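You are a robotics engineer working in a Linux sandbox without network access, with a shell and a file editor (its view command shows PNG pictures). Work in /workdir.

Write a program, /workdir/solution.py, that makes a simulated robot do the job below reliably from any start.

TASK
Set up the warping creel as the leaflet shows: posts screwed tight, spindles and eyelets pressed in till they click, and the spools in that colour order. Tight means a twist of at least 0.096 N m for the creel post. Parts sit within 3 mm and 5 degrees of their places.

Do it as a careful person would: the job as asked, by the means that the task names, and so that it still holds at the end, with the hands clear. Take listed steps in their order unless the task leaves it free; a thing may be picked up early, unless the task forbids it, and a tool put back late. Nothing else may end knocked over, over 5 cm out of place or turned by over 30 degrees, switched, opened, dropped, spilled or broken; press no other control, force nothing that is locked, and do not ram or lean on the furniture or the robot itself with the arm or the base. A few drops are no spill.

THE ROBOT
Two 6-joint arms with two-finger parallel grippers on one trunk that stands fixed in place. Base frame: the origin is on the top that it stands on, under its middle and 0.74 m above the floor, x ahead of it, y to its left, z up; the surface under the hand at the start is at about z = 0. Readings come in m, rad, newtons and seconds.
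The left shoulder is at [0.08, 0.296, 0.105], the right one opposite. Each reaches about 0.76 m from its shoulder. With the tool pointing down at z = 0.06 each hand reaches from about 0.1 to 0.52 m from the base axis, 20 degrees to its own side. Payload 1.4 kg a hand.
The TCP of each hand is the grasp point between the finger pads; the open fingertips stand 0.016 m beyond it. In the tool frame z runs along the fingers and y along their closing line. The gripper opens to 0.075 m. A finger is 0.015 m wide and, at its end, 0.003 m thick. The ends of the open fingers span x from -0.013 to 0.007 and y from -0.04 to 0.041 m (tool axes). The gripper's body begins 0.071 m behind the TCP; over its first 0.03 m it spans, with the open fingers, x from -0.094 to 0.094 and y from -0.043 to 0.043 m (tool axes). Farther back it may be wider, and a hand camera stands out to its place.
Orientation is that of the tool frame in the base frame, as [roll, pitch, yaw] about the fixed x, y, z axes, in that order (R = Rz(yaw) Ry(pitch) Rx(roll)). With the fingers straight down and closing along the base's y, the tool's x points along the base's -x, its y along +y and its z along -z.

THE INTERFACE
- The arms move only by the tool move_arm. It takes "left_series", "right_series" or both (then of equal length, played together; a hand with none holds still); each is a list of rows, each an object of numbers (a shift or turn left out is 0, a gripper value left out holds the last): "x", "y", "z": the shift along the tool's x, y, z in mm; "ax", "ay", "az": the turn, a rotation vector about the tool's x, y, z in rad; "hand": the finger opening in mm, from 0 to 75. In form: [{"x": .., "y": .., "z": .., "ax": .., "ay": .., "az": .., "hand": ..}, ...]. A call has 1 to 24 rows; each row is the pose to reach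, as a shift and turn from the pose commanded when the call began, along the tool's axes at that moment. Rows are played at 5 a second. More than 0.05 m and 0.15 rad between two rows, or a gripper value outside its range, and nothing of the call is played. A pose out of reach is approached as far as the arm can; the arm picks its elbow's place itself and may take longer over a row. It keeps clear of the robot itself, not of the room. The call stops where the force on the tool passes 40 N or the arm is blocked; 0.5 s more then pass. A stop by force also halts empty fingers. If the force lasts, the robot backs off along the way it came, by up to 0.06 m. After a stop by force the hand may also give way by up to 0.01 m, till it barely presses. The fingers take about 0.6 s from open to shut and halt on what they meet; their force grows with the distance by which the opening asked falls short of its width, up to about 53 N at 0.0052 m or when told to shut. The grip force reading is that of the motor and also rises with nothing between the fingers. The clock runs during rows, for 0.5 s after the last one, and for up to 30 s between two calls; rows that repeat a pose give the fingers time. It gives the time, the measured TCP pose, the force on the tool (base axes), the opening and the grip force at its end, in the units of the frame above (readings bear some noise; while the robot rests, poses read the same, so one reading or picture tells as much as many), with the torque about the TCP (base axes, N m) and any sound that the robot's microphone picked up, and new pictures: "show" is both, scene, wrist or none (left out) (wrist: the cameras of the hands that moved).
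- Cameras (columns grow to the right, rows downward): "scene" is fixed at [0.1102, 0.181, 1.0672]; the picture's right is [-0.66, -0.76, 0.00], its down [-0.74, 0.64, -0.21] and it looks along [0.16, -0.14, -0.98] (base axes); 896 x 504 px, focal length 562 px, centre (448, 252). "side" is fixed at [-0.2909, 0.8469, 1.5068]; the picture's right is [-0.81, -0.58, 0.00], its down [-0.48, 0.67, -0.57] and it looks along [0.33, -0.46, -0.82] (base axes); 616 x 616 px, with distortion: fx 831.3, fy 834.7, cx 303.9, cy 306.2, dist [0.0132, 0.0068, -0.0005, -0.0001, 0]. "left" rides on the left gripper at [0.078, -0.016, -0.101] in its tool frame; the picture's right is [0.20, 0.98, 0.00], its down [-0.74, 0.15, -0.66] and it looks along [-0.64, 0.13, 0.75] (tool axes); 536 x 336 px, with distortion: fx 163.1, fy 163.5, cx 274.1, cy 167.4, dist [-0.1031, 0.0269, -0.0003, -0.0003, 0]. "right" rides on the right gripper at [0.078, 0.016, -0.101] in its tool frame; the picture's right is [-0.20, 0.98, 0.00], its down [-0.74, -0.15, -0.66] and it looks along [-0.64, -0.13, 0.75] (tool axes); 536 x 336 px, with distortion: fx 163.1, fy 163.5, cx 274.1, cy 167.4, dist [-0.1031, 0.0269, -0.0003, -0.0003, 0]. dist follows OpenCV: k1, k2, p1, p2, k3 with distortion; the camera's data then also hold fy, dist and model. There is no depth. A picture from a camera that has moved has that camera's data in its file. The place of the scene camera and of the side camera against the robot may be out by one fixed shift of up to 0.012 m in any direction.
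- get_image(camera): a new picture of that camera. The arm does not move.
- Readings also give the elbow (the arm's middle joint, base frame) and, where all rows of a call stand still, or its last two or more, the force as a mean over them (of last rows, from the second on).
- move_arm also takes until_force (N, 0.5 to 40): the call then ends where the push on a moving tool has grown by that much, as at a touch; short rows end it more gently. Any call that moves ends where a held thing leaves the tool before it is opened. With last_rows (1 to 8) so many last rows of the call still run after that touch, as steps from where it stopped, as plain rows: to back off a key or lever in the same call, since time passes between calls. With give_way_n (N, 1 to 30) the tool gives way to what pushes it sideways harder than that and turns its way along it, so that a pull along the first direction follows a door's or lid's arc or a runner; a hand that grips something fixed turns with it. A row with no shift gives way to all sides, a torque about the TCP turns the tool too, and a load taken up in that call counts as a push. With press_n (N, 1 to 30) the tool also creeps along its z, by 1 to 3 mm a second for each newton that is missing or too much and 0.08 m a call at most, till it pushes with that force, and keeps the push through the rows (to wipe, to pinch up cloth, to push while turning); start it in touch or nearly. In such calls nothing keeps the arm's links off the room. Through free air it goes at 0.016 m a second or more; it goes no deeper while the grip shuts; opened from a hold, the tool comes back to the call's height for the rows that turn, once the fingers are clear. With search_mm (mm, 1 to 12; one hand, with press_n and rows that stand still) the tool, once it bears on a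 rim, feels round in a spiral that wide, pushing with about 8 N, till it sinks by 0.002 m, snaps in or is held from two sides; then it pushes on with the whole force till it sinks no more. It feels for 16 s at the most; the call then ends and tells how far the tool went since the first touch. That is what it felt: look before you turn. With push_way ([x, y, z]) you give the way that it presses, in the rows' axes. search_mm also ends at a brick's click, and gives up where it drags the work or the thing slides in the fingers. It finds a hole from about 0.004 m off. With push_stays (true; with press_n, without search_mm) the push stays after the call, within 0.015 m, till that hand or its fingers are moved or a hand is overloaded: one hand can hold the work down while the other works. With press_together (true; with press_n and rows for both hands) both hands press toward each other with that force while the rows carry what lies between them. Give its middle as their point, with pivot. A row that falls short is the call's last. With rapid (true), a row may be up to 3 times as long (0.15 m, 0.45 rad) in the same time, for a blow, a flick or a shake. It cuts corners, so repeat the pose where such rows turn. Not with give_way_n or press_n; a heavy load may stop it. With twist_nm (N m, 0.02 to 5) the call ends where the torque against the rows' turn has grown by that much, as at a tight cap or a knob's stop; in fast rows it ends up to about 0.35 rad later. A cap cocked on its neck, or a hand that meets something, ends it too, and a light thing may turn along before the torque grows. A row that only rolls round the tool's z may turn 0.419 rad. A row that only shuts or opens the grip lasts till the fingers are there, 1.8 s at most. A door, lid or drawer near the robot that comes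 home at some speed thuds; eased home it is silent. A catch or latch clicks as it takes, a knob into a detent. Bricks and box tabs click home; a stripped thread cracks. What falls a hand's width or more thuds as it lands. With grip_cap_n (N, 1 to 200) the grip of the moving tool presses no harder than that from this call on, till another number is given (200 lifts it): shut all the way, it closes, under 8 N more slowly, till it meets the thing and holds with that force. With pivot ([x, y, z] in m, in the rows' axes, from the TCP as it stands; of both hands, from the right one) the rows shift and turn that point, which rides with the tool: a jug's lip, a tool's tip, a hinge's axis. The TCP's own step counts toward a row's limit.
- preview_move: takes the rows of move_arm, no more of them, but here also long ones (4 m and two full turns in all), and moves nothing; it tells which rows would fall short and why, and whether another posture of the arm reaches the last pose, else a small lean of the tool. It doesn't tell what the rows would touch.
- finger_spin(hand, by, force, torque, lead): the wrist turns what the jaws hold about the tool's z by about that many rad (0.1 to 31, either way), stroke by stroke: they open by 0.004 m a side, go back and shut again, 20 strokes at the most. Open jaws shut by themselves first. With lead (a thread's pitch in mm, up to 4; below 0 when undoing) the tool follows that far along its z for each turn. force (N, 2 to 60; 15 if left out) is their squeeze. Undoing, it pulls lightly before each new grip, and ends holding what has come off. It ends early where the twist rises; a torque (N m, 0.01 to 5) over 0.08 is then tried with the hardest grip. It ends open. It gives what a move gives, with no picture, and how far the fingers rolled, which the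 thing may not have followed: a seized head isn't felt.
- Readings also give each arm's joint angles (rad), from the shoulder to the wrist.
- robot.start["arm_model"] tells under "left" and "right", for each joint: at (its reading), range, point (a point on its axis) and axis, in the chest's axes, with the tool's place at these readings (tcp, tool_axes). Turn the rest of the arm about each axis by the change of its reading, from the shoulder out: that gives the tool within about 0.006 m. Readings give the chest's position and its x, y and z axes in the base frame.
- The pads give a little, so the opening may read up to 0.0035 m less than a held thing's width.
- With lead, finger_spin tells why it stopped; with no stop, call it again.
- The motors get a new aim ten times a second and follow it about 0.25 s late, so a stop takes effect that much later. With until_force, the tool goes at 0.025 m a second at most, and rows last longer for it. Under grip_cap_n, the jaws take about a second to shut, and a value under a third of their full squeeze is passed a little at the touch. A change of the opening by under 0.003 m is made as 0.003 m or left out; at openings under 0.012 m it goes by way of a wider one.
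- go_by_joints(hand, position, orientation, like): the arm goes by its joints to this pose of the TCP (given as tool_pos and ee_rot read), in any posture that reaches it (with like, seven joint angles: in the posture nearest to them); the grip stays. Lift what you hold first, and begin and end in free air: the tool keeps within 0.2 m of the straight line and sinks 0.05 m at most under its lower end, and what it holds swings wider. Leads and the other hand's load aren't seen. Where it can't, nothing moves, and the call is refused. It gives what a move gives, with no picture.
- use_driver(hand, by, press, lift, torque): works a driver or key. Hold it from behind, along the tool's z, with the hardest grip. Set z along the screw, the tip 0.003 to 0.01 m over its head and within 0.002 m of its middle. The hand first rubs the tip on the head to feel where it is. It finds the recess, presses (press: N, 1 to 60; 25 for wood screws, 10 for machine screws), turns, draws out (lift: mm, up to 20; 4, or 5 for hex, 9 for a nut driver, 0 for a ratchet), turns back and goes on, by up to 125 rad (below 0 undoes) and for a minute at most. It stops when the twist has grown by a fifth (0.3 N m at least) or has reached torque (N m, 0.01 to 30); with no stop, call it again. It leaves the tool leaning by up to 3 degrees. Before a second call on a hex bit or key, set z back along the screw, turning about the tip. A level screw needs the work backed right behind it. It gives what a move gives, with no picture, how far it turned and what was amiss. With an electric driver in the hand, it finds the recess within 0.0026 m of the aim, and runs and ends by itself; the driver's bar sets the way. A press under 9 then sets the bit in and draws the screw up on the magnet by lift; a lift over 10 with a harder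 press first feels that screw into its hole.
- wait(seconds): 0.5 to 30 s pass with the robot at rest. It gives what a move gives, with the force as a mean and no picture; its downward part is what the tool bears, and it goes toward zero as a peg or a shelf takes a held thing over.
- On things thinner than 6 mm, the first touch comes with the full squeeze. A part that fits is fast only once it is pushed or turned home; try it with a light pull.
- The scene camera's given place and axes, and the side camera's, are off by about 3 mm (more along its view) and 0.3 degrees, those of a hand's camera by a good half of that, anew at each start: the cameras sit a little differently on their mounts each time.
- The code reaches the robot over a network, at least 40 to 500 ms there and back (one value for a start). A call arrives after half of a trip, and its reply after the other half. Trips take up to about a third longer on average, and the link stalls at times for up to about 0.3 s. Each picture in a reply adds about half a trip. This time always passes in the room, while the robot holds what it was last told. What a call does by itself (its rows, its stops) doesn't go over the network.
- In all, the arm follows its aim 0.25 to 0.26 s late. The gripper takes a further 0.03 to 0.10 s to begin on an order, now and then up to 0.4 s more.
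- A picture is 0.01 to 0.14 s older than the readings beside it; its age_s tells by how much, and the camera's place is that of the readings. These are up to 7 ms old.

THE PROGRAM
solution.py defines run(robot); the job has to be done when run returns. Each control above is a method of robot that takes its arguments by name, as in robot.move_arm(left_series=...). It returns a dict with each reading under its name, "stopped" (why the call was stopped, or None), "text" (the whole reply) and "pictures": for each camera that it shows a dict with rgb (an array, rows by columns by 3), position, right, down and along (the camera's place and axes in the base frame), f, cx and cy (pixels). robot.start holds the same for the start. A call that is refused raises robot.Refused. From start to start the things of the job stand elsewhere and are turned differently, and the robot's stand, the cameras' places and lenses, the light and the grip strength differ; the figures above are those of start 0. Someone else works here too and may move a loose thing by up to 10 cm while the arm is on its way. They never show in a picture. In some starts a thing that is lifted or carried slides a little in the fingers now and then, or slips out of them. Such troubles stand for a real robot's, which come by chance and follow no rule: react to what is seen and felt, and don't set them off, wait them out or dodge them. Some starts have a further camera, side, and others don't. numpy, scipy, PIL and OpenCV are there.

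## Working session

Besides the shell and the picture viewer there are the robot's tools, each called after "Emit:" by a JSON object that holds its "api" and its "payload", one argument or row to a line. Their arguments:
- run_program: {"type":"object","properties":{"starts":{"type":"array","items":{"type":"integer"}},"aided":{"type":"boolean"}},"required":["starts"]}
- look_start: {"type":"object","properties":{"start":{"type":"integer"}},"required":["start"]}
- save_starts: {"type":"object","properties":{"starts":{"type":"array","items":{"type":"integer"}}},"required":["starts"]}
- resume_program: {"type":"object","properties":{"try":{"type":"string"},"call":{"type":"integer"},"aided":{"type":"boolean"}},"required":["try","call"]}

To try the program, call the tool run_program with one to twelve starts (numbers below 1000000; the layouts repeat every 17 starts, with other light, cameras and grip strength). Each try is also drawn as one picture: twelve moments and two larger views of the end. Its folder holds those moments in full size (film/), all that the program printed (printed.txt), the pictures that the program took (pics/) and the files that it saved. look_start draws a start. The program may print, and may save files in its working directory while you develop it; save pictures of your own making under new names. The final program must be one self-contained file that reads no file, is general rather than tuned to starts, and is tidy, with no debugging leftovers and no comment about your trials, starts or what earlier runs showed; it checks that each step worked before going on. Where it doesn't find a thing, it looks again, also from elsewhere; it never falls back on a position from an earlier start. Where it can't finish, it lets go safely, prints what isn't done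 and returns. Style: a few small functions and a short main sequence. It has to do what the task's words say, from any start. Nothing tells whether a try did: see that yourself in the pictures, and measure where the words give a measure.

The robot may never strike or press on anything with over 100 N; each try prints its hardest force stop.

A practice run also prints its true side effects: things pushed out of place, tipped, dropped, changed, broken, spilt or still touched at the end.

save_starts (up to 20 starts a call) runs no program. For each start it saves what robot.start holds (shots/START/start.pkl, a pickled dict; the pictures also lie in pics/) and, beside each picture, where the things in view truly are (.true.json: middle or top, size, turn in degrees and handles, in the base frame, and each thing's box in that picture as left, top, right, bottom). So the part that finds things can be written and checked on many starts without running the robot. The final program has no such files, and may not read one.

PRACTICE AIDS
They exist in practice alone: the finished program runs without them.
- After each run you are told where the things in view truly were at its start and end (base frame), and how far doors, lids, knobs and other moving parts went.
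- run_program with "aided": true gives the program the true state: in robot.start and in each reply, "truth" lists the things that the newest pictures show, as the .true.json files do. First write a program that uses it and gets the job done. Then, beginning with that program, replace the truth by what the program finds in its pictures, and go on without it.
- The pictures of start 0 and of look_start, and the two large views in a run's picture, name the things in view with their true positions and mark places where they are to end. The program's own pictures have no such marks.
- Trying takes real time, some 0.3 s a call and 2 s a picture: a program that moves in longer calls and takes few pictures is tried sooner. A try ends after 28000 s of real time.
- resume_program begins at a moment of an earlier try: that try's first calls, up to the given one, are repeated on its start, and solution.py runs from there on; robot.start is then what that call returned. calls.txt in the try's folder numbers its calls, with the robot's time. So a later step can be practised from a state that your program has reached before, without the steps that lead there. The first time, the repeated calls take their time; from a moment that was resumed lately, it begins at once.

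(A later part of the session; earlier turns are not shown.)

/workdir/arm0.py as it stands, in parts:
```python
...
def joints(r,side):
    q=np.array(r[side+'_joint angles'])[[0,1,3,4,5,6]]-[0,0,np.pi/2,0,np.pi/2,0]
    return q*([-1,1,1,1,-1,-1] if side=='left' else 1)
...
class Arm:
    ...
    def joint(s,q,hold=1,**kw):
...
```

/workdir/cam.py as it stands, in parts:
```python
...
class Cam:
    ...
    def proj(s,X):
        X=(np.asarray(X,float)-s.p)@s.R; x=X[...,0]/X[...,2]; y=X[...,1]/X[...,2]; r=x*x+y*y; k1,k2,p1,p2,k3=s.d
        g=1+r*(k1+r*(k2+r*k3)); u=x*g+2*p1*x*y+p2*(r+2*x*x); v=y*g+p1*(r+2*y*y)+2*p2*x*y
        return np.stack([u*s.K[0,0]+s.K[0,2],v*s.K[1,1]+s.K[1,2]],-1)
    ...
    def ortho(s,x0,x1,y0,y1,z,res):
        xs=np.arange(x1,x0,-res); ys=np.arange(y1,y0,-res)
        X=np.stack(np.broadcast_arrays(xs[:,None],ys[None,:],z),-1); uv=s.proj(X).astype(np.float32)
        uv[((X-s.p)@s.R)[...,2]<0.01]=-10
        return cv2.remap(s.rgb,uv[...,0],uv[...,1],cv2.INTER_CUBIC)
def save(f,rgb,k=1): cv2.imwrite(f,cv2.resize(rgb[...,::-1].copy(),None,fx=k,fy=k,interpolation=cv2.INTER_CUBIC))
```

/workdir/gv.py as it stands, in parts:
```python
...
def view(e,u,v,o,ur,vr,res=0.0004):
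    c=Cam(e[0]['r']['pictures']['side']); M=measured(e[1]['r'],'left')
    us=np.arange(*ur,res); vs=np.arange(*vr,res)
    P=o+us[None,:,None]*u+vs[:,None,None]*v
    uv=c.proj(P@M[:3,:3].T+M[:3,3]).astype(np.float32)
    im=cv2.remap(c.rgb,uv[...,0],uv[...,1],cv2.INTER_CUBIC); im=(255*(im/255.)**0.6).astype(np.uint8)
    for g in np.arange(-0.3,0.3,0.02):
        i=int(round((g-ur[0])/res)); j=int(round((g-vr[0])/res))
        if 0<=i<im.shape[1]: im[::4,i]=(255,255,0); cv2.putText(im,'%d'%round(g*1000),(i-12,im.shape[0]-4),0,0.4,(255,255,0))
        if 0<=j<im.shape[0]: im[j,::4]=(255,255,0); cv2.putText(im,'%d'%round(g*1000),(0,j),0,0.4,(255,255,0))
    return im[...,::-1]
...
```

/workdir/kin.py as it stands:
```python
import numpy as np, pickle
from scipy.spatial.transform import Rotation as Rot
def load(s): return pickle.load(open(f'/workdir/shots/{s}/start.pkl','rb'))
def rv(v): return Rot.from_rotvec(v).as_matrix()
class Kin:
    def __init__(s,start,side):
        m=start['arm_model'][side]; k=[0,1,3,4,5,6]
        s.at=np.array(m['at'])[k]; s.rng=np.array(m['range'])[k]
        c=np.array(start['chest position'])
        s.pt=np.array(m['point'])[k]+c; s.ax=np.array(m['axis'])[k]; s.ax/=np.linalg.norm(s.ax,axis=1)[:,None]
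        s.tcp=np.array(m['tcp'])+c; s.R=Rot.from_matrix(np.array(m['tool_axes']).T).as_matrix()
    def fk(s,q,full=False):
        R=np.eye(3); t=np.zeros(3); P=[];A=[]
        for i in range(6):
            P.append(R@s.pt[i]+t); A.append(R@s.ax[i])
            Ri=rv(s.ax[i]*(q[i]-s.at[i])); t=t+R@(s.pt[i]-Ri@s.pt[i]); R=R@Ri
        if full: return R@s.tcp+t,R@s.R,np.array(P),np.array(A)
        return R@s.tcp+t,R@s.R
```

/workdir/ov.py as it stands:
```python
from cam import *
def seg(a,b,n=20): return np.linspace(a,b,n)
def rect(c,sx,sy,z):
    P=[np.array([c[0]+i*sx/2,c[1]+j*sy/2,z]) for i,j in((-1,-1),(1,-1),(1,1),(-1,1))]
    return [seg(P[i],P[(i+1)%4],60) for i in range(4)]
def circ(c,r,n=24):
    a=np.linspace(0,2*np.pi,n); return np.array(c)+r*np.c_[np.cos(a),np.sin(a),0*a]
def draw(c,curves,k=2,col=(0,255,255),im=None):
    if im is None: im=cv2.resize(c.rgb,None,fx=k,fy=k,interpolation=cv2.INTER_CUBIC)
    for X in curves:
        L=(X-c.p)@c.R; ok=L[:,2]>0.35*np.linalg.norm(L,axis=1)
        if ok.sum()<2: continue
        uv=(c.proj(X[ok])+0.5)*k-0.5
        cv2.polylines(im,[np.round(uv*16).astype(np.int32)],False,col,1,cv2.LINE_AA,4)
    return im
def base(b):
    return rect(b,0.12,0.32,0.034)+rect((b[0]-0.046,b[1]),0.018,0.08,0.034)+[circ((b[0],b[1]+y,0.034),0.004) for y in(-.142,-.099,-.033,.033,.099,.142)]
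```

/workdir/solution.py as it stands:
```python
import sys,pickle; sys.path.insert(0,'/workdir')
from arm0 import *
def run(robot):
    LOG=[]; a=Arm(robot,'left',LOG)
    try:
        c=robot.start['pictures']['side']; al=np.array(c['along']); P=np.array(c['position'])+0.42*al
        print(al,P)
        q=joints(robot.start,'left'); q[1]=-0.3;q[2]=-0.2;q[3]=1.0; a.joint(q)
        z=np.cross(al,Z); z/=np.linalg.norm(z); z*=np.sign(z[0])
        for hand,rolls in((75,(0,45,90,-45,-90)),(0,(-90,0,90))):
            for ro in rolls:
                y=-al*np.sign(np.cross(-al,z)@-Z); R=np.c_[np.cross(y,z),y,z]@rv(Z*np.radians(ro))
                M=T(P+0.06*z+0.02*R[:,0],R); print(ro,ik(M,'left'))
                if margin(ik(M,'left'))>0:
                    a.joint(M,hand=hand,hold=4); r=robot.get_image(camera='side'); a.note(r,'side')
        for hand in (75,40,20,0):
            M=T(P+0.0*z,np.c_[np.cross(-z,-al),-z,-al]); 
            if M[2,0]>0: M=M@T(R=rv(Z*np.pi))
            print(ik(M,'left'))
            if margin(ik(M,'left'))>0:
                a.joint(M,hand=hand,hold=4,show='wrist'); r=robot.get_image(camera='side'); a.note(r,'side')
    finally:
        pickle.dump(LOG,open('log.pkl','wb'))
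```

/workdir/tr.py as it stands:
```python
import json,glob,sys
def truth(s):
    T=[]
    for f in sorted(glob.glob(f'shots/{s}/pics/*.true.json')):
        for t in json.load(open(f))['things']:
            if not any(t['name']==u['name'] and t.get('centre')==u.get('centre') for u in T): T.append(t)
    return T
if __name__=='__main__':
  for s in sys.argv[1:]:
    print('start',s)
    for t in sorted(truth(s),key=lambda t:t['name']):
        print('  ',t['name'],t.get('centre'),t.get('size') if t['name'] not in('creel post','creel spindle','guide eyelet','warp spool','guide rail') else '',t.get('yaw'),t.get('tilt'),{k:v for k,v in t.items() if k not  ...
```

View /workdir/v/a.png

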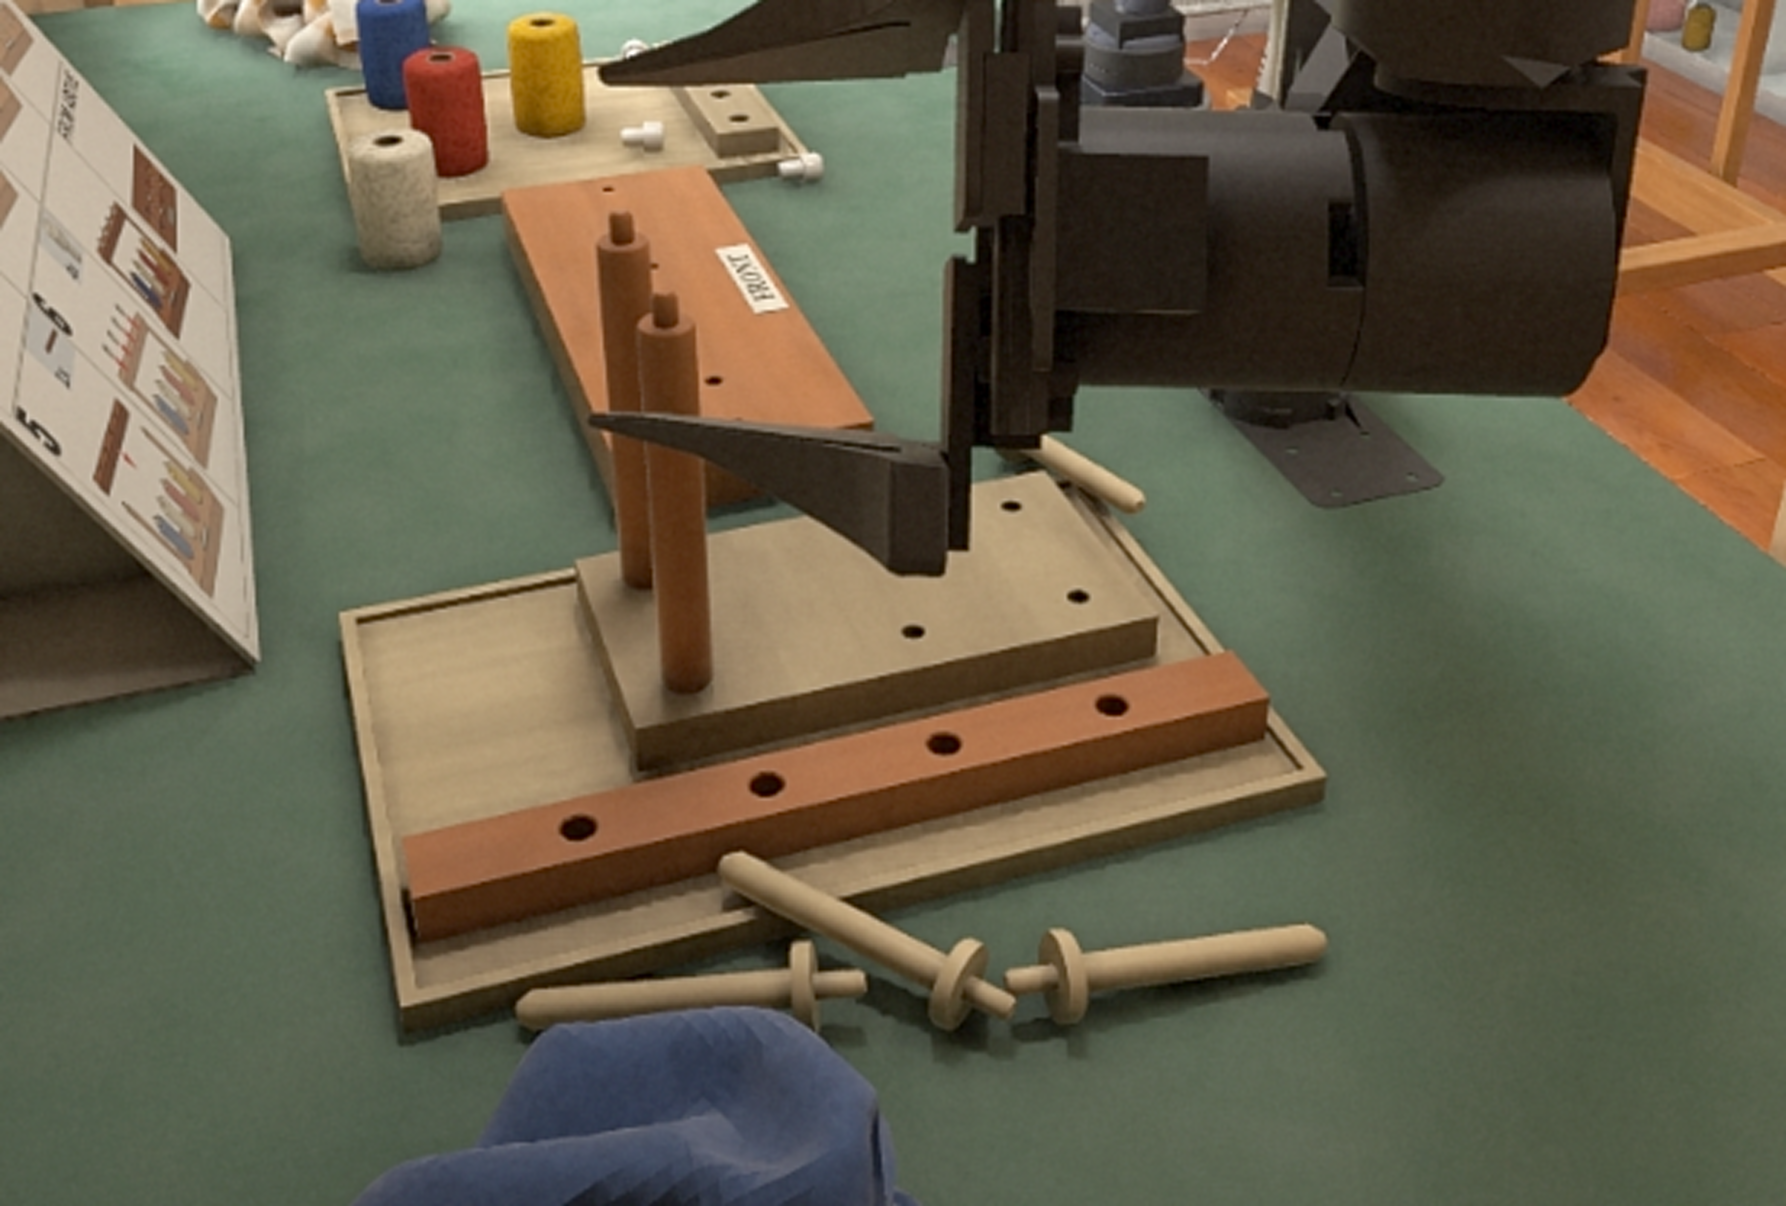

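```bash
cd /workdir; rm v/a.png; python3 - <<'E'
from ov import *
from kin import load
from scipy.optimize import least_squares
np.set_printoptions(precision=3,suppress=True,linewidth=150)
for st,b,px in((9,(0.337,0.05),[(318,198),(494,147),(475,20),(277,72)]),(12,(0.287,0.35),[(369,171),(541,201),(567,83),(373,50)]),(11,(0.337,0.15),[(503,154),(599,247),(704,165),(559,9)]),(16,(0.337,0.2),[(618,247),(528,411),(637,478),(745,255)])):
    c=Cam(load(st)['pictures']['scene'])
    def pts(v):
        x,y,w,h,t,yaw=v; u=np.array([np.sin(yaw),-np.cos(yaw),0]); up=np.array([np.cos(yaw)*np.sin(t),np.sin(yaw)*np.sin(t),np.cos(t)]); o=np.array([x,y,0.002])
        return np.array([o-u*w/2,o+u*w/2,o+u*w/2+up*h,o-u*w/2+up*h])
    r=least_squares(lambda v:(c.proj(pts(v))-px).ravel(),[0.55,b[1],0.4,0.3,0.5,0]); print(st,r.x-[*b,0,0,0,0],np.abs(r.fun).max())
ims=[]
for st,b in((16,(0.337,0.2)),(10,(0.237,0.3)),(14,(0.287,0.3))):
  c=Cam(load(st)['pictures']['scene'])
  row=[]
  for o,z in(((b[0]+0.02,b[1]+0.31),0.028),((b[0],b[1]-0.31),0.026)):
    im=c.ortho(o[0]-0.18,o[0]+0.18,o[1]-0.13,o[1]+0.13,z,0.0005).copy()[:720,:520]
    for g in range(-180,181,20):
        j=360-2*g; i=260-2*g
        if 0<=j<720: im[j,::4]=(0,0,255); cv2.putText(im,str(g),(0,j),0,0.4,(255,255,0))
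        if 0<=i<520: im[::4,i]=(0,0,255); cv2.putText(im,str(g),(i-12,715),0,0.4,(255,255,0))
    row.append(im)
  ims.append(np.vstack(row))
save('v/a.png',np.hstack(ims))
E
```

```text
9 [ 0.215  0.     0.423  0.297  0.566 -0.029] 0.03657448825128995
12 [ 0.215 -0.039  0.423  0.305  0.511  0.053] 0.46301949244019625
11 [ 0.198 -0.023  0.323  0.449  0.071  0.026] 4.177806549406142
16 [ 0.217 -0.004  0.426  0.304  0.524  0.019] 0.40549054040786814
```

View /workdir/v/a.png

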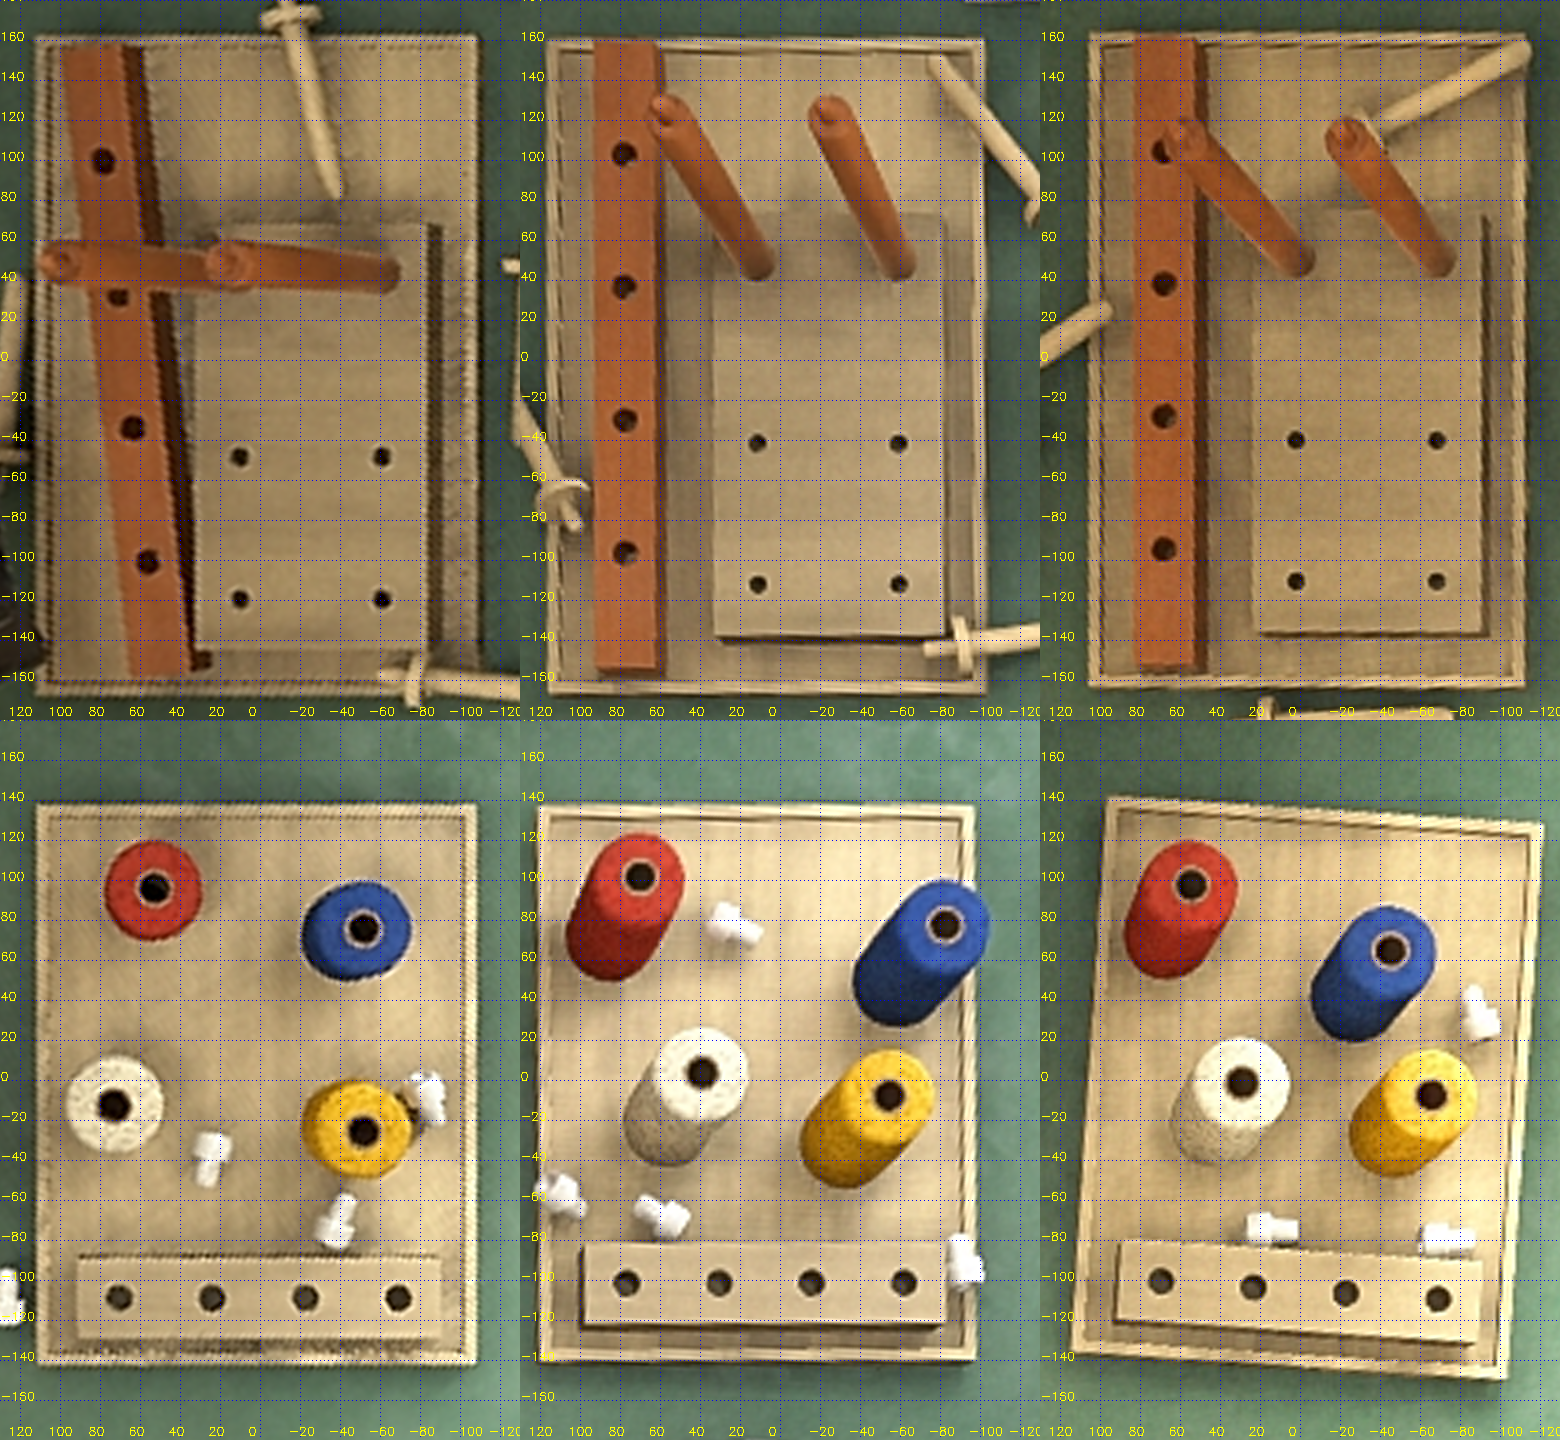

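```bash
mkdir -p /workdir/src; cd /workdir/src; cat > a_geo.py <<'E'
import cv2
import numpy as np
from scipy.spatial.transform import Rotation

# ---------------------------------------------------------------- geometry and kinematics

X, Y, Z = np.eye(3)
MM, DEG = 0.001, np.pi / 180
inv, norm = np.linalg.inv, np.linalg.norm


def unit(v):
    return v / np.maximum(norm(v, axis=-1, keepdims=True), 1e-12)


def pose(shift=(0, 0, 0), turn=(0, 0, 0)):
    """4x4 pose(s) from shift(s) and rotation vector(s)."""
    shift, turn = np.broadcast_arrays(np.asarray(shift, float), np.asarray(turn, float))
    out = np.zeros(shift.shape[:-1] + (4, 4))
    out[..., :3, :3] = Rotation.from_rotvec(turn.reshape(-1, 3).copy()).as_matrix().reshape(out[..., :3, :3].shape)
    out[..., :3, 3], out[..., 3, 3] = shift, 1
    return out


def frame(origin, x, z):
    """Pose with this z axis and its x axis as near to x as can be."""
    z = unit(np.asarray(z, float))
    y = unit(np.cross(z, x))
    return np.vstack([np.column_stack([np.cross(y, z), y, z, origin]), [0, 0, 0, 1]])


def twist(m):
    """Shift and rotation vector of a pose."""
    return np.r_[m[:3, 3], Rotation.from_matrix(m[:3, :3]).as_rotvec()]


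def apply(m, points):
    return np.asarray(points, float) @ np.swapaxes(m[..., :3, :3], -1, -2) + (m[..., None, :3, 3] if m.ndim > 2 else m[:3, 3])


def heading(angle):
    return np.array([np.cos(angle), np.sin(angle), 0])


SHOULDER = {'left': np.array([0.06, 0.3, 0.105]), 'right': np.array([0.06, -0.3, 0.105])}
AXES = np.array([Z, Y, Y, Y, -Z, X])
LINKS = np.array([[0, 0, 0], [0.02, 0, 0], [0, 0, 0.264], [0.245, 0, 0.06], [0.074, 0, 0], [0, 0, 0]])
TOOL = frame([0.1663, 0, -0.044], -Z, X)
LOW = np.array([-2.5, -1.536, -1.536, -1.536, -1.536, -2.059])
HIGH = np.array([2.5, 2.059, 1.2, 1.536, 1.536, 2.059])


def link_frames(q, side):
    """Frames of the six links and of the tool at joint angles q (..., 6)."""
    q = np.asarray(q, float)
    m, out = pose(SHOULDER[side]), []
    for i in range(6):
        m = m @ pose(LINKS[i], q[..., i, None] * AXES[i])
        out.append(m)
    return out + [m @ TOOL]


def forward(q, side):
    return link_frames(q, side)[-1]


def inverse(m, side):
    """Joint angles (elbow up) for tool pose(s) m; NaN where out of reach."""
    x, z = m[..., :3, 0], m[..., :3, 2]
    wrist = m[..., :3, 3] + TOOL[2, 3] * x - TOOL[0, 3] * z - SHOULDER[side]
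    yaw = np.arctan2(wrist[..., 1], wrist[..., 0])
    c, s = np.cos(yaw), np.sin(yaw)
    pitch = np.arctan2(-z[..., 2], z[..., 0] * c + z[..., 1] * s)
    out = np.hypot(wrist[..., 0], wrist[..., 1]) - LINKS[1, 0] - LINKS[4, 0] * np.cos(pitch)
    up = wrist[..., 2] + LINKS[4, 0] * np.sin(pitch)
    a, b, d = norm(LINKS[2]), norm(LINKS[3]), np.hypot(out, up)
    with np.errstate(invalid='ignore'):
        shoulder = np.arctan2(out, up) - np.arccos((a * a + d * d - b * b) / (2 * a * d))
        elbow = np.arccos((d * d - a * a - b * b) / (2 * a * b)) - np.arctan2(LINKS[3, 0], LINKS[3, 2])
    top = np.stack([np.sin(pitch) * c, np.sin(pitch) * s, np.cos(pitch)], -1)
    return np.stack([yaw, shoulder, elbow, (pitch - shoulder - elbow + np.pi) % (2 * np.pi) - np.pi,
                     np.arcsin(np.clip(z[..., 0] * s - z[..., 1] * c, -1, 1)),
                     np.arctan2(-(np.cross(top, x) * z).sum(-1), -(top * x).sum(-1))], -1)


def joint_room(q):
    """Angle left to the nearest joint limit; negative if beyond it or out of reach."""
    return np.nan_to_num(np.minimum(q - LOW, HIGH - q).min(-1), nan=-1)
E
cat > b_shape.py <<'E'
from a_geo import *

# ---------------------------------------------------------------- shapes of the things

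PALETTE = {'table': (70, 95, 75), 'cherry': (172, 98, 55), 'birch': (178, 152, 108), 'china': (215, 205, 195),
           'label': (205, 192, 165), 'hole': (40, 25, 15), 'blue': (35, 68, 140), 'white': (195, 180, 145),
           'red': (160, 35, 25), 'yellow': (205, 150, 20), 'unknown': (0, 0, 0)}
COLOUR = {name: i for i, name in enumerate(PALETTE)}
ROW = (0.099, 0.033, -0.033, -0.099)
POST_ROW = (0.142, -0.142)
BASE_TOP, POST_HEIGHT, RAIL_HEIGHT = 0.034, 0.152, 0.02


class Shape:
    """Solid boxes and rods (about the z axis), with the edges that show in a picture."""

    def __init__(self, colour, spacing=4 * MM):
        self.colour, self.spacing = COLOUR[colour], spacing
        self.boxes, self.rods, self.edges = [], [], np.zeros((0, 13))

    def edge(self, points, tangent, face_a, face_b, mark=-1):
        rows = np.hstack(np.broadcast_arrays(points, tangent, face_a, face_b))
        self.edges = np.vstack([self.edges, np.c_[rows, np.full(len(rows), mark)]])

    def line(self, a, b, face_a, face_b, mark=-1):
        n = max(2, int(norm(b - a) / self.spacing))
        self.edge(a + (b - a) * ((np.arange(n) + 0.5) / n)[:, None], unit(b - a), face_a, face_b, mark)

    def outline(self, lo, hi, z, mark=-1, side=0):
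        corners = np.array([[lo[0], lo[1], z], [hi[0], lo[1], z], [hi[0], hi[1], z], [lo[0], hi[1], z]])
        for a, b in zip(corners, np.roll(corners, -1, 0)):
            outward = np.cross(unit(b - a), Z)
            self.line(a, b, outward if side else Z, side * Z if side else Z, mark)
        return corners

    def box(self, lo, hi, solid=True, seen=True):
        if solid:
            self.boxes.append(np.array([lo, hi], float))
        if seen:
            self.outline(lo, hi, hi[2], side=1)
            for corner in self.outline(lo, hi, lo[2], side=-1):
                sign = np.sign(corner - np.add(lo, hi) / 2)
                self.line(corner, corner + Z * (hi[2] - lo[2]), X * sign, Y * sign)
        return self

    def circle(self, centre, radius, side=0, mark=-1):
        n = int(np.clip(4 * np.pi * radius / self.spacing, 12, 28))
        out = np.array([heading(a) for a in np.arange(n) * 2 * np.pi / n])
        self.edge(centre + radius * out, np.cross(Z, out), out if side else Z, side * Z if side else Z, mark)

    def rod(self, z0, z1, radius, bevel=0.0):
        self.rods.append(np.array([z0, z1, radius, bevel]))
        self.circle(z0 * Z, radius - bevel, side=-1)
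        self.circle(z1 * Z, radius - bevel, side=1)
        return self

    def holes(self, places, z, radius):
        for x, y in places:
            self.circle(np.array([x, y, z]), radius, mark=COLOUR['hole'])
        return self

    def edges_from(self, eye):
        """Edge points that face an eye at this place: point, tangent, two face normals and mark."""
        rows = [self.edges]
        for z0, z1, radius, bevel in self.rods:
            n = max(2, int((z1 - z0) / self.spacing))
            heights = np.interp((np.arange(n) + 0.5) / n, [0, 1], [z0 + bevel, z1 - bevel])
            swing = np.arccos(min(1, radius / max(np.hypot(eye[0], eye[1]), 1e-9)))
            for sign in (1, -1):
                out = heading(np.arctan2(eye[1], eye[0]) + sign * swing)
                rows.append(np.c_[radius * out + heights[:, None] * Z,
                                  np.tile(np.r_[Z, unit(eye * [1, 1, 0]), out, -1], (n, 1))])
        rows = np.vstack(rows)
        sight = unit(eye - rows[:, :3])
        return rows[np.maximum((sight * rows[:, 6:9]).sum(1), (sight * rows[:, 9:12]).sum(1)) > 0.12]

    def distance(self, p):
        """Signed distance of points from the solid."""
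        best = np.full(p.shape[:-1], 9.0)
        for lo, hi in self.boxes:
            d = np.maximum(lo - p, p - hi)
            best = np.minimum(best, norm(np.maximum(d, 0), axis=-1) + np.minimum(d.max(-1), 0))
        for z0, z1, radius, _ in self.rods:
            a, b = np.hypot(p[..., 0], p[..., 1]) - radius, np.maximum(z0 - p[..., 2], p[..., 2] - z1)
            best = np.minimum(best, np.hypot(np.maximum(a, 0), np.maximum(b, 0)) + np.minimum(np.maximum(a, b), 0))
        return best

    def entry(self, eye, rays, skin=0.0):
        """How far rays from an eye run till they enter the solid less its skin; inf if they miss."""
        best = np.full(len(rays), np.inf)
        rays = np.where(np.abs(rays) < 1e-9, 1e-9, rays)
        for lo, hi in self.boxes:
            a, b = (lo + skin - eye) / rays, (hi - skin - eye) / rays
            near, far = np.minimum(a, b).max(1), np.maximum(a, b).min(1)
            best = np.where((near < far) & (near > 0), np.minimum(best, near), best)
        for z0, z1, radius, bevel in self.rods:
            flat = rays[:, 0] ** 2 + rays[:, 1] ** 2
            middle = -(rays[:, :2] @ eye[:2]) / flat
            square = middle ** 2 - (eye[:2] @ eye[:2] - (radius - skin - bevel * (skin > 0)) ** 2) / flat
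            half = np.sqrt(np.maximum(square, 0))
            a, b = (z0 + skin - eye[2]) / rays[:, 2], (z1 - skin - eye[2]) / rays[:, 2]
            near, far = np.maximum(middle - half, np.minimum(a, b)), np.minimum(middle + half, np.maximum(a, b))
            best = np.where((near < far) & (near > 0), np.minimum(best, near), best)
        return best

    def bounds(self):
        return np.array([f(np.vstack(self.boxes + [[[-r, -r, a], [r, r, b]] for a, b, r, _ in self.rods]), 0)
                         for f in (np.min, np.max)])


def tray_shape(half_length, block, holes, hole_radius):
    shape, (a, b), rim, top = Shape('birch', 6 * MM), (half_length, 0.11), 0.005, 0.012
    shape.box((-a, -b, 0), (a, b, top), solid=False).box((-a, -b, 0), (a, b, 0.008), seen=False)
    for lo, hi in (((-a, -b), (rim - a, b)), ((a - rim, -b), (a, b)), ((-a, -b), (a, rim - b)), ((-a, b - rim), (a, b))):
        shape.box((*lo, 0), (*hi, top), seen=False)
    return shape.box(*block).holes(holes, block[1][2], hole_radius)


def base_shape():
    shape = Shape('cherry', 5 * MM).box((-0.06, -0.16, 0), (0.06, 0.16, BASE_TOP))
    shape.outline((-0.054, -0.04), (-0.036, 0.04), BASE_TOP, mark=COLOUR['label'])
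    return shape.holes([(0, y) for y in ROW], BASE_TOP, 0.0043).holes([(0, y) for y in POST_ROW], BASE_TOP, 0.0037)


POST_PLACES = ((0.045, 0), (0.045, -0.07))
SPINDLE_PLACES = tuple((x, y) for x in (-0.115, -0.045) for y in (0, -0.07))
EYELET_PLACES = tuple((-0.105, y) for y in (-0.069, -0.023, 0.023, 0.069))
SHAPES = {
    'base': base_shape(),
    'spindle board': tray_shape(0.165, ((-0.14, -0.092, 0.008), (0.07, 0.022, 0.028)), SPINDLE_PLACES, 0.0046),
    'spool board': tray_shape(0.14, ((-0.125, -0.09, 0.008), (-0.085, 0.09, 0.026)), EYELET_PLACES, 0.0066),
    'rail': Shape('cherry').box((-0.015, -0.156, 0), (0.015, 0.156, RAIL_HEIGHT))
                           .holes([(0, y) for y in ROW], RAIL_HEIGHT, 0.0063),
    'post': Shape('cherry').rod(-0.01, 0, 0.003).rod(0, POST_HEIGHT, 0.01).rod(POST_HEIGHT, 0.162, 0.0045),
    'spindle': Shape('birch', 3 * MM).rod(-0.016, 0, 0.004).rod(0, 0.005, 0.014).rod(0.005, 0.091, 0.006),
    'eyelet': Shape('china', 2 * MM).rod(-0.014, 0, 0.006).rod(0, 0.012, 0.0095),
    'leaflet': Shape('unknown', 12 * MM).box((-0.21, 0, -0.004), (0.21, 0.297, 0), seen=False),
    **{colour: Shape(colour).rod(0, 0.072, 0.023, 0.002).holes([(0, 0)], 0.072, 0.007)
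       for colour in ('blue', 'white', 'red', 'yellow')},
}


def finger_balls():
    """Balls (x, y, z, radius) that fill one finger, y counted from its pad."""
    balls, z = [], 0.0135
    while z > -0.066:
        radius = np.interp(z, [-0.06, 0.015], [0.0115, 0.0017])
        lo = np.interp(z, [-0.066, -0.05, -0.035, 0.015], [-0.096, -0.07, -0.052, -0.009]) + radius
        hi = 0.006 - radius
        balls += [(x, radius + 0.055 * (0.015 - z), z, radius) for x in np.linspace(lo, hi, 2 + int((hi - lo) / (1.6 * radius + MM)))]
        z -= 1.3 * radius + MM
    return np.array(balls)


FINGER = finger_balls()
PALM = np.array([(x, y, -0.083, 0.012) for x in np.linspace(-0.086, -0.004, 5) for y in np.linspace(-0.038, 0.038, 5)]
                + [(-0.044, 0, z, 0.032) for z in (-0.11, -0.135, -0.16)] + [(-0.08, 0, -0.11, 0.022)]
                + [(x, 0, -0.123 + 0.13 * x, 0.013) for x in np.linspace(-0.005, 0.065, 5)])
LINK_BALLS = {1: np.array([(0, 0, z, 0.045) for z in np.linspace(0.08, 0.264, 4)]),
              2: np.array([(0.245 * t, 0, 0.06, 0.04) for t in np.linspace(0, 1, 6)]),
              3: np.array([(0.035, 0, 0.03, 0.045), (0.074, 0, 0.06, 0.04), (0.074, 0, 0, 0.036)])}


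def hand_balls(side, opening):
    finger = FINGER + [0, opening / 2, 0, 0]
    return np.vstack([finger, finger * [1, -1, 1, 1], PALM, [0.086, -0.017 if side == 'left' else 0.017, -0.11, 0.018]])
E
python3 -c "
from b_shape import *
print(len(FINGER),len(hand_balls('left',0.02)),{k:len(v.edges) for k,v in SHAPES.items()})"
```

```text
50 135 {'base': 486, 'spindle board': 644, 'spool board': 540, 'rail': 436, 'post': 108, 'spindle': 138, 'eyelet': 112, 'leaflet': 0, 'blue': 77, 'white': 77, 'red': 77, 'yellow': 77}
```

```bash
cd /workdir; cat > dev.py <<'E'
import sys,pickle; sys.path[:0]=['/workdir','/workdir/src']
from b_shape import *
import tr
np.set_printoptions(precision=4,suppress=True,linewidth=170)
def load(s): return pickle.load(open(f'/workdir/shots/{s}/start.pkl','rb'))
BASES={0:(.337,.05),1:(.287,.2),2:(.337,.15),4:(.287,.15),5:(.337,.3),6:(.337,.35),7:(.287,.2),8:(.337,.05),9:(.337,.05),10:(.237,.3),11:(.337,.15),12:(.287,.35),13:(.287,.15),14:(.287,.3),15:(.287,.35),16:(.337,.2)}
def nominal(st):
    b=np.r_[BASES[st%17],0]
    o=[('base',pose(b)),('spindle board',pose(b+[.02,.31,0])),('spool board',pose(b+[0,-.31,0])),('leaflet',frame(b+[.215,0,0],-Y,[-np.cos(.52),0,np.sin(.52)]))]
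    o+=[('rail',pose(b+[.02,.376,.008],Z*np.pi/2))]+[('post',pose(b+[.02+x,.31+y,.028])) for x,y in POST_PLACES]
    return o
def clearance(q,side,opening,obs):
    F=link_frames(q,side); B=[(F[-1],hand_balls(side,opening))]+[(F[i],b) for i,b in LINK_BALLS.items()]
    P=np.concatenate([apply(f,b[:,:3]) for f,b in B],-2); r=np.concatenate([b[:,3] for f,b in B])
    d=P[...,2]-r
    for n,m in obs: d=np.minimum(d,SHAPES[n].distance(apply(inv(m),P))-r)
    return d.min(-1)
E
cat > solution.py <<'E'
import sys,pickle,os; sys.path.insert(0,'/workdir')
from arm0 import Arm,joints
import dev
from dev import *
def run(robot):
    LOG=[]; a=Arm(robot,'left',LOG); rng=np.random.default_rng(1)
    b=[t for t in robot.start['truth'] if t['name']=='guide rail'][0]['centre']
    st=[k for k,v in BASES.items() if abs(v[0]+.02-b[0])<.01 and abs(v[1]+.376-b[1])<.01][0]
    obs=nominal(st)+[('red',pose(np.array(t['centre'])-[0,0,.036])) for t in robot.start['truth'] if t['name']=='warp spool']
    B=obs[0][1][:3,3]
    try:
        q=joints(robot.start,'left'); q[1]-=0.25; q[2]-=0.1; q[3]-=0.1; a.joint(q); q[1]-=.25; a.joint(q)
        n=0
        while n<36:
            az=rng.uniform(-np.pi,np.pi); t=rng.uniform(0,1.0); z=heading(az)*np.sin(t)-Z*np.cos(t)
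            M=frame(B+[rng.uniform(-.1,.1),rng.uniform(-.17,.17),rng.uniform(.075,.24)],heading(rng.uniform(0,7)),z)
            q1=inverse(M,'left')
            if joint_room(q1)<0.08: continue
            C=M[:3,3]+M[:3,:3]@[.078,-.016,-.101]; al=M[:3,:3]@[-.64,.13,.75]; al=unit(al+0.25*M[:3,:3]@[.74,-.15,.66])
            if unit(B+Z*.034-C)@al<0.88: continue
            if clearance(np.linspace(q,q1,25),'left',.075,obs).min()<0.022: continue
            n+=1; q=q1; a.joint(q,hold=2,show='wrist',hand=75)
            if n%6==0:
                for d in ([.004,0,0],[0,.004,0],[0,0,.004]): a.line(pose(d)@a.cmd,hold=2,show='wrist')
    finally:
        pickle.dump(LOG,open('log.pkl','wb'))
E
```

```text
(no output)
```

Emit:
{"api": "run_program", "payload": {
  "starts": [6,13],
  "aided": true
}}

```text
start 6: the program ran to its end; ended at 173 s after 58 calls; force stops 0; side effects: none; picture: runs/004_start6/film.png
truly, at the start (base frame, m): warp spool middle [0.401, 0.001, 0.044], turned -87.0 degrees; warp spool middle [0.464, 0.229, 0.036], turned 173.0 degrees; warp spool middle [0.313, 0.113, 0.044], turned -124.0 degrees; warp spool middle [0.324, 0.015, 0.044], turned -70.0 degrees; guide rail middle [0.357, 0.726, 0.018], turned 0.0 degrees; creel spindle middle [0.209, 0.531, 0.011], turned -105.0 degrees; creel spindle middle [0.466, 0.611, 0.019], turned 132.0 degrees; creel spindle middle [0.436, 0.54, 0.017], turned -59.0 degrees; creel spindle middle [0.179, 0.662, 0.016], turned 150.0 degrees; creel post middle [0.402, 0.59, 0.104], turned -90.0 degrees; creel post middle [0.402, 0.66, 0.104], turned -90.0 degrees; guide eyelet middle [0.208, 0.147, 0.022], turned 148.0 degrees; guide eyelet middle [0.326, -0.043, 0.018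], turned -42.0 degrees; guide eyelet middle [0.221, -0.031, 0.025], turned -57.0 degrees; guide eyelet middle [0.254, 0.035, 0.018], turned 154.0 degrees; creel base middle [0.337, 0.35, 0.017], turned -90.0 degrees
truly, at the end (base frame, m): warp spool middle [0.401, 0.001, 0.044], turned -87.0 degrees; warp spool middle [0.464, 0.229, 0.036], turned 173.0 degrees; warp spool middle [0.313, 0.113, 0.044], turned -124.0 degrees; warp spool middle [0.324, 0.015, 0.044], turned -70.0 degrees; guide rail middle [0.357, 0.726, 0.018], turned 0.0 degrees; creel spindle middle [0.209, 0.531, 0.011], turned -105.0 degrees; creel spindle middle [0.466, 0.611, 0.019], turned 132.0 degrees; creel spindle middle [0.436, 0.54, 0.017], turned -59.0 degrees; creel spindle middle [0.179, 0.662, 0.016], turned 150.0 degrees; creel post middle [0.402, 0.59, 0.104], turned -90.0 degrees; creel post middle [0.402, 0.66, 0.104], turned -90.0 degrees; guide eyelet middle [0.208, 0.147, 0.022], turned 148.0 degrees; guide eyelet middle [0.326, -0.043, 0.018], turned -42.0 degrees; guide eyelet middle [0.221, -0.031, 0.025], turned -57.0 degrees; guide eyelet middle [0.254, 0.035, 0.018], turned 154.0 degrees; towel middle [0.461, -0.212, 0.02], its own corners [[0.515, -0.298, 0.001], [0.51, -0.2, 0.001], [0.422, -0.145, 0.001], [0.394, -0.216, 0.001]], 17% lying open

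start 13: the program ran to its end; ended at 155 s after 60 calls; force stops 1, the hardest at 50 N; side effects: none; picture: runs/004_start13/film.png
truly, at the start (base frame, m): warp spool middle [0.362, -0.205, 0.044], turned -90.0 degrees; warp spool middle [0.279, -0.129, 0.044], turned 2.0 degrees; warp spool middle [0.359, -0.079, 0.044], turned 109.0 degrees; warp spool middle [0.267, -0.205, 0.044], turned -90.0 degrees; guide rail middle [0.307, 0.526, 0.018], turned 0.0 degrees; creel spindle middle [0.415, 0.451, 0.019], turned -50.0 degrees; creel spindle middle [0.373, 0.324, 0.011], turned -108.0 degrees; creel spindle middle [0.268, 0.33, 0.011], turned -104.0 degrees; creel spindle middle [0.262, 0.46, 0.067], turned -90.0 degrees; creel post middle [0.352, 0.39, 0.104], turned -90.0 degrees; creel post middle [0.352, 0.46, 0.104], turned -90.0 degrees; guide eyelet middle [0.184, -0.038, 0.009], turned -132.0 degrees; guide eyelet middle [0.247, -0.241, 0.017], turned 49.0 degrees; guide eyelet middle [0.208, -0.015, 0.009], turned -16.0 degrees; guide eyelet middle [0.339, -0.253, 0.017], turned 88.0 degrees; spindle board middle [0.307, 0.46, 0.014], turned -90.0 degrees
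truly, at the end (base frame, m): warp spool middle [0.362, -0.205, 0.044], turned -90.0 degrees; warp spool middle [0.279, -0.129, 0.044], turned 2.0 degrees; warp spool middle [0.359, -0.079, 0.044], turned 109.0 degrees; warp spool middle [0.267, -0.205, 0.044], turned -90.0 degrees; guide rail middle [0.307, 0.526, 0.018], turned 0.0 degrees; creel spindle middle [0.415, 0.451, 0.019], turned -50.0 degrees; creel spindle middle [0.373, 0.324, 0.011], turned -108.0 degrees; creel spindle middle [0.268, 0.33, 0.011], turned -104.0 degrees; creel spindle middle [0.262, 0.46, 0.067], turned -90.0 degrees; creel post middle [0.352, 0.39, 0.104], turned -90.0 degrees; creel post middle [0.352, 0.46, 0.104], turned -90.0 degrees; guide eyelet middle [0.184, -0.038, 0.009], turned -132.0 degrees; guide eyelet middle [0.247, -0.241, 0.017], turned 49.0 degrees; guide eyelet middle [0.208, -0.015, 0.009], turned -16.0 degrees; guide eyelet middle [0.339, -0.253, 0.017], turned 88.0 degrees; creel base middle [0.323, 0.148, 0.017], turned -84.0 degrees
's body; short by 0.01 m and 0.14 rad)"]
   >> 43  ["left hand out of reach, approached as far as the arm can: row 1 (row 1: the arm would meet the robot's body; short by 0.015 m and 0.122 rad)"]
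   >> 44  ['left hand out of reach, approached as far as the arm can: row 6 (row 6: joint 4 at its end (1 is at the shoulder); short by 0.012 m and 0.14 rad)']
   >> 45  ['left hand out of reach, approached as far as the arm can: row 22 (row 22: joint 6 at its end (1 is at the shoulder); short by 0.01 m and 0.157 rad)']
   >> 46  ['left hand out of reach, approached as far as the arm can: row 1 (row 1: joint 6 at its end (1 is at the shoulder); short by 0.008 m and 0.122 rad)']
   >> 47  ["left hand out of reach, approached as far as the arm can: row 15 (row 15: the arm would meet the robot's body; short by 0.004 m and 0.105 rad)"]
   >> 48  ["left hand out of reach, approached as far as the arm can: row 1 (row 1: the arm would meet the robot's body; short by 0.004 m and 0.14 rad)"]
   >> 49  ["left hand out of reach, approached as far as the arm can: row 1 (row 1: the arm would meet the robot's body; short by 0.004 m and 0.0 rad)"]
   >> 52  ['stops so far: 1, the hardest at 50 N', 'stopped in row 13 (left hand): the force on the tool passed its limit at 50 N (the readings are from after the stop); the commanded pose is now the measured one']
   >> 53  ["left hand out of reach, approached as far as the arm can: row 6 (row 6: the arm would meet the robot's body; short by 0.005 m and 0.07 rad)", 'stops so far: 1, the hardest at 50 N']
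   >> 54  ["left hand out of reach, approached as far as the arm can: row 1 (row 1: the arm would meet the robot's body; short by 0.009 m and 0.14 rad)", 'stops so far: 1, the hardest at 50 N']
   >> 55  ['left hand out of reach, approached as far as the arm can: row 6 (row 6: joint 6 at its end (1 is at the shoulder); short by 0.01 m and 0.14 rad)', 'stops so far: 1, the hardest at 50 N']
   >> 56  ['left hand out of reach, approached as far as the arm can: row 3 (row 3: joint 3 at its end (1 is at the shoulder); short by 0.026 m and 0.122 rad)', 'stops so far: 1, the hardest at 50 N']
   >> 57  ['left hand out of reach, approached as far as the arm can: row 5 (row 5: joint 6 at its end (1 is at the shoulder); short by 0.011 m and 0.105 rad)', 'stops so far: 1, the hardest at 50 N']
   >> 58  ['stops so far: 1, the hardest at 50 N']
   >> 59  ['stops so far: 1, the hardest at 50 N']
   >> 60  ['stops so far: 1, the hardest at 50 N']
```

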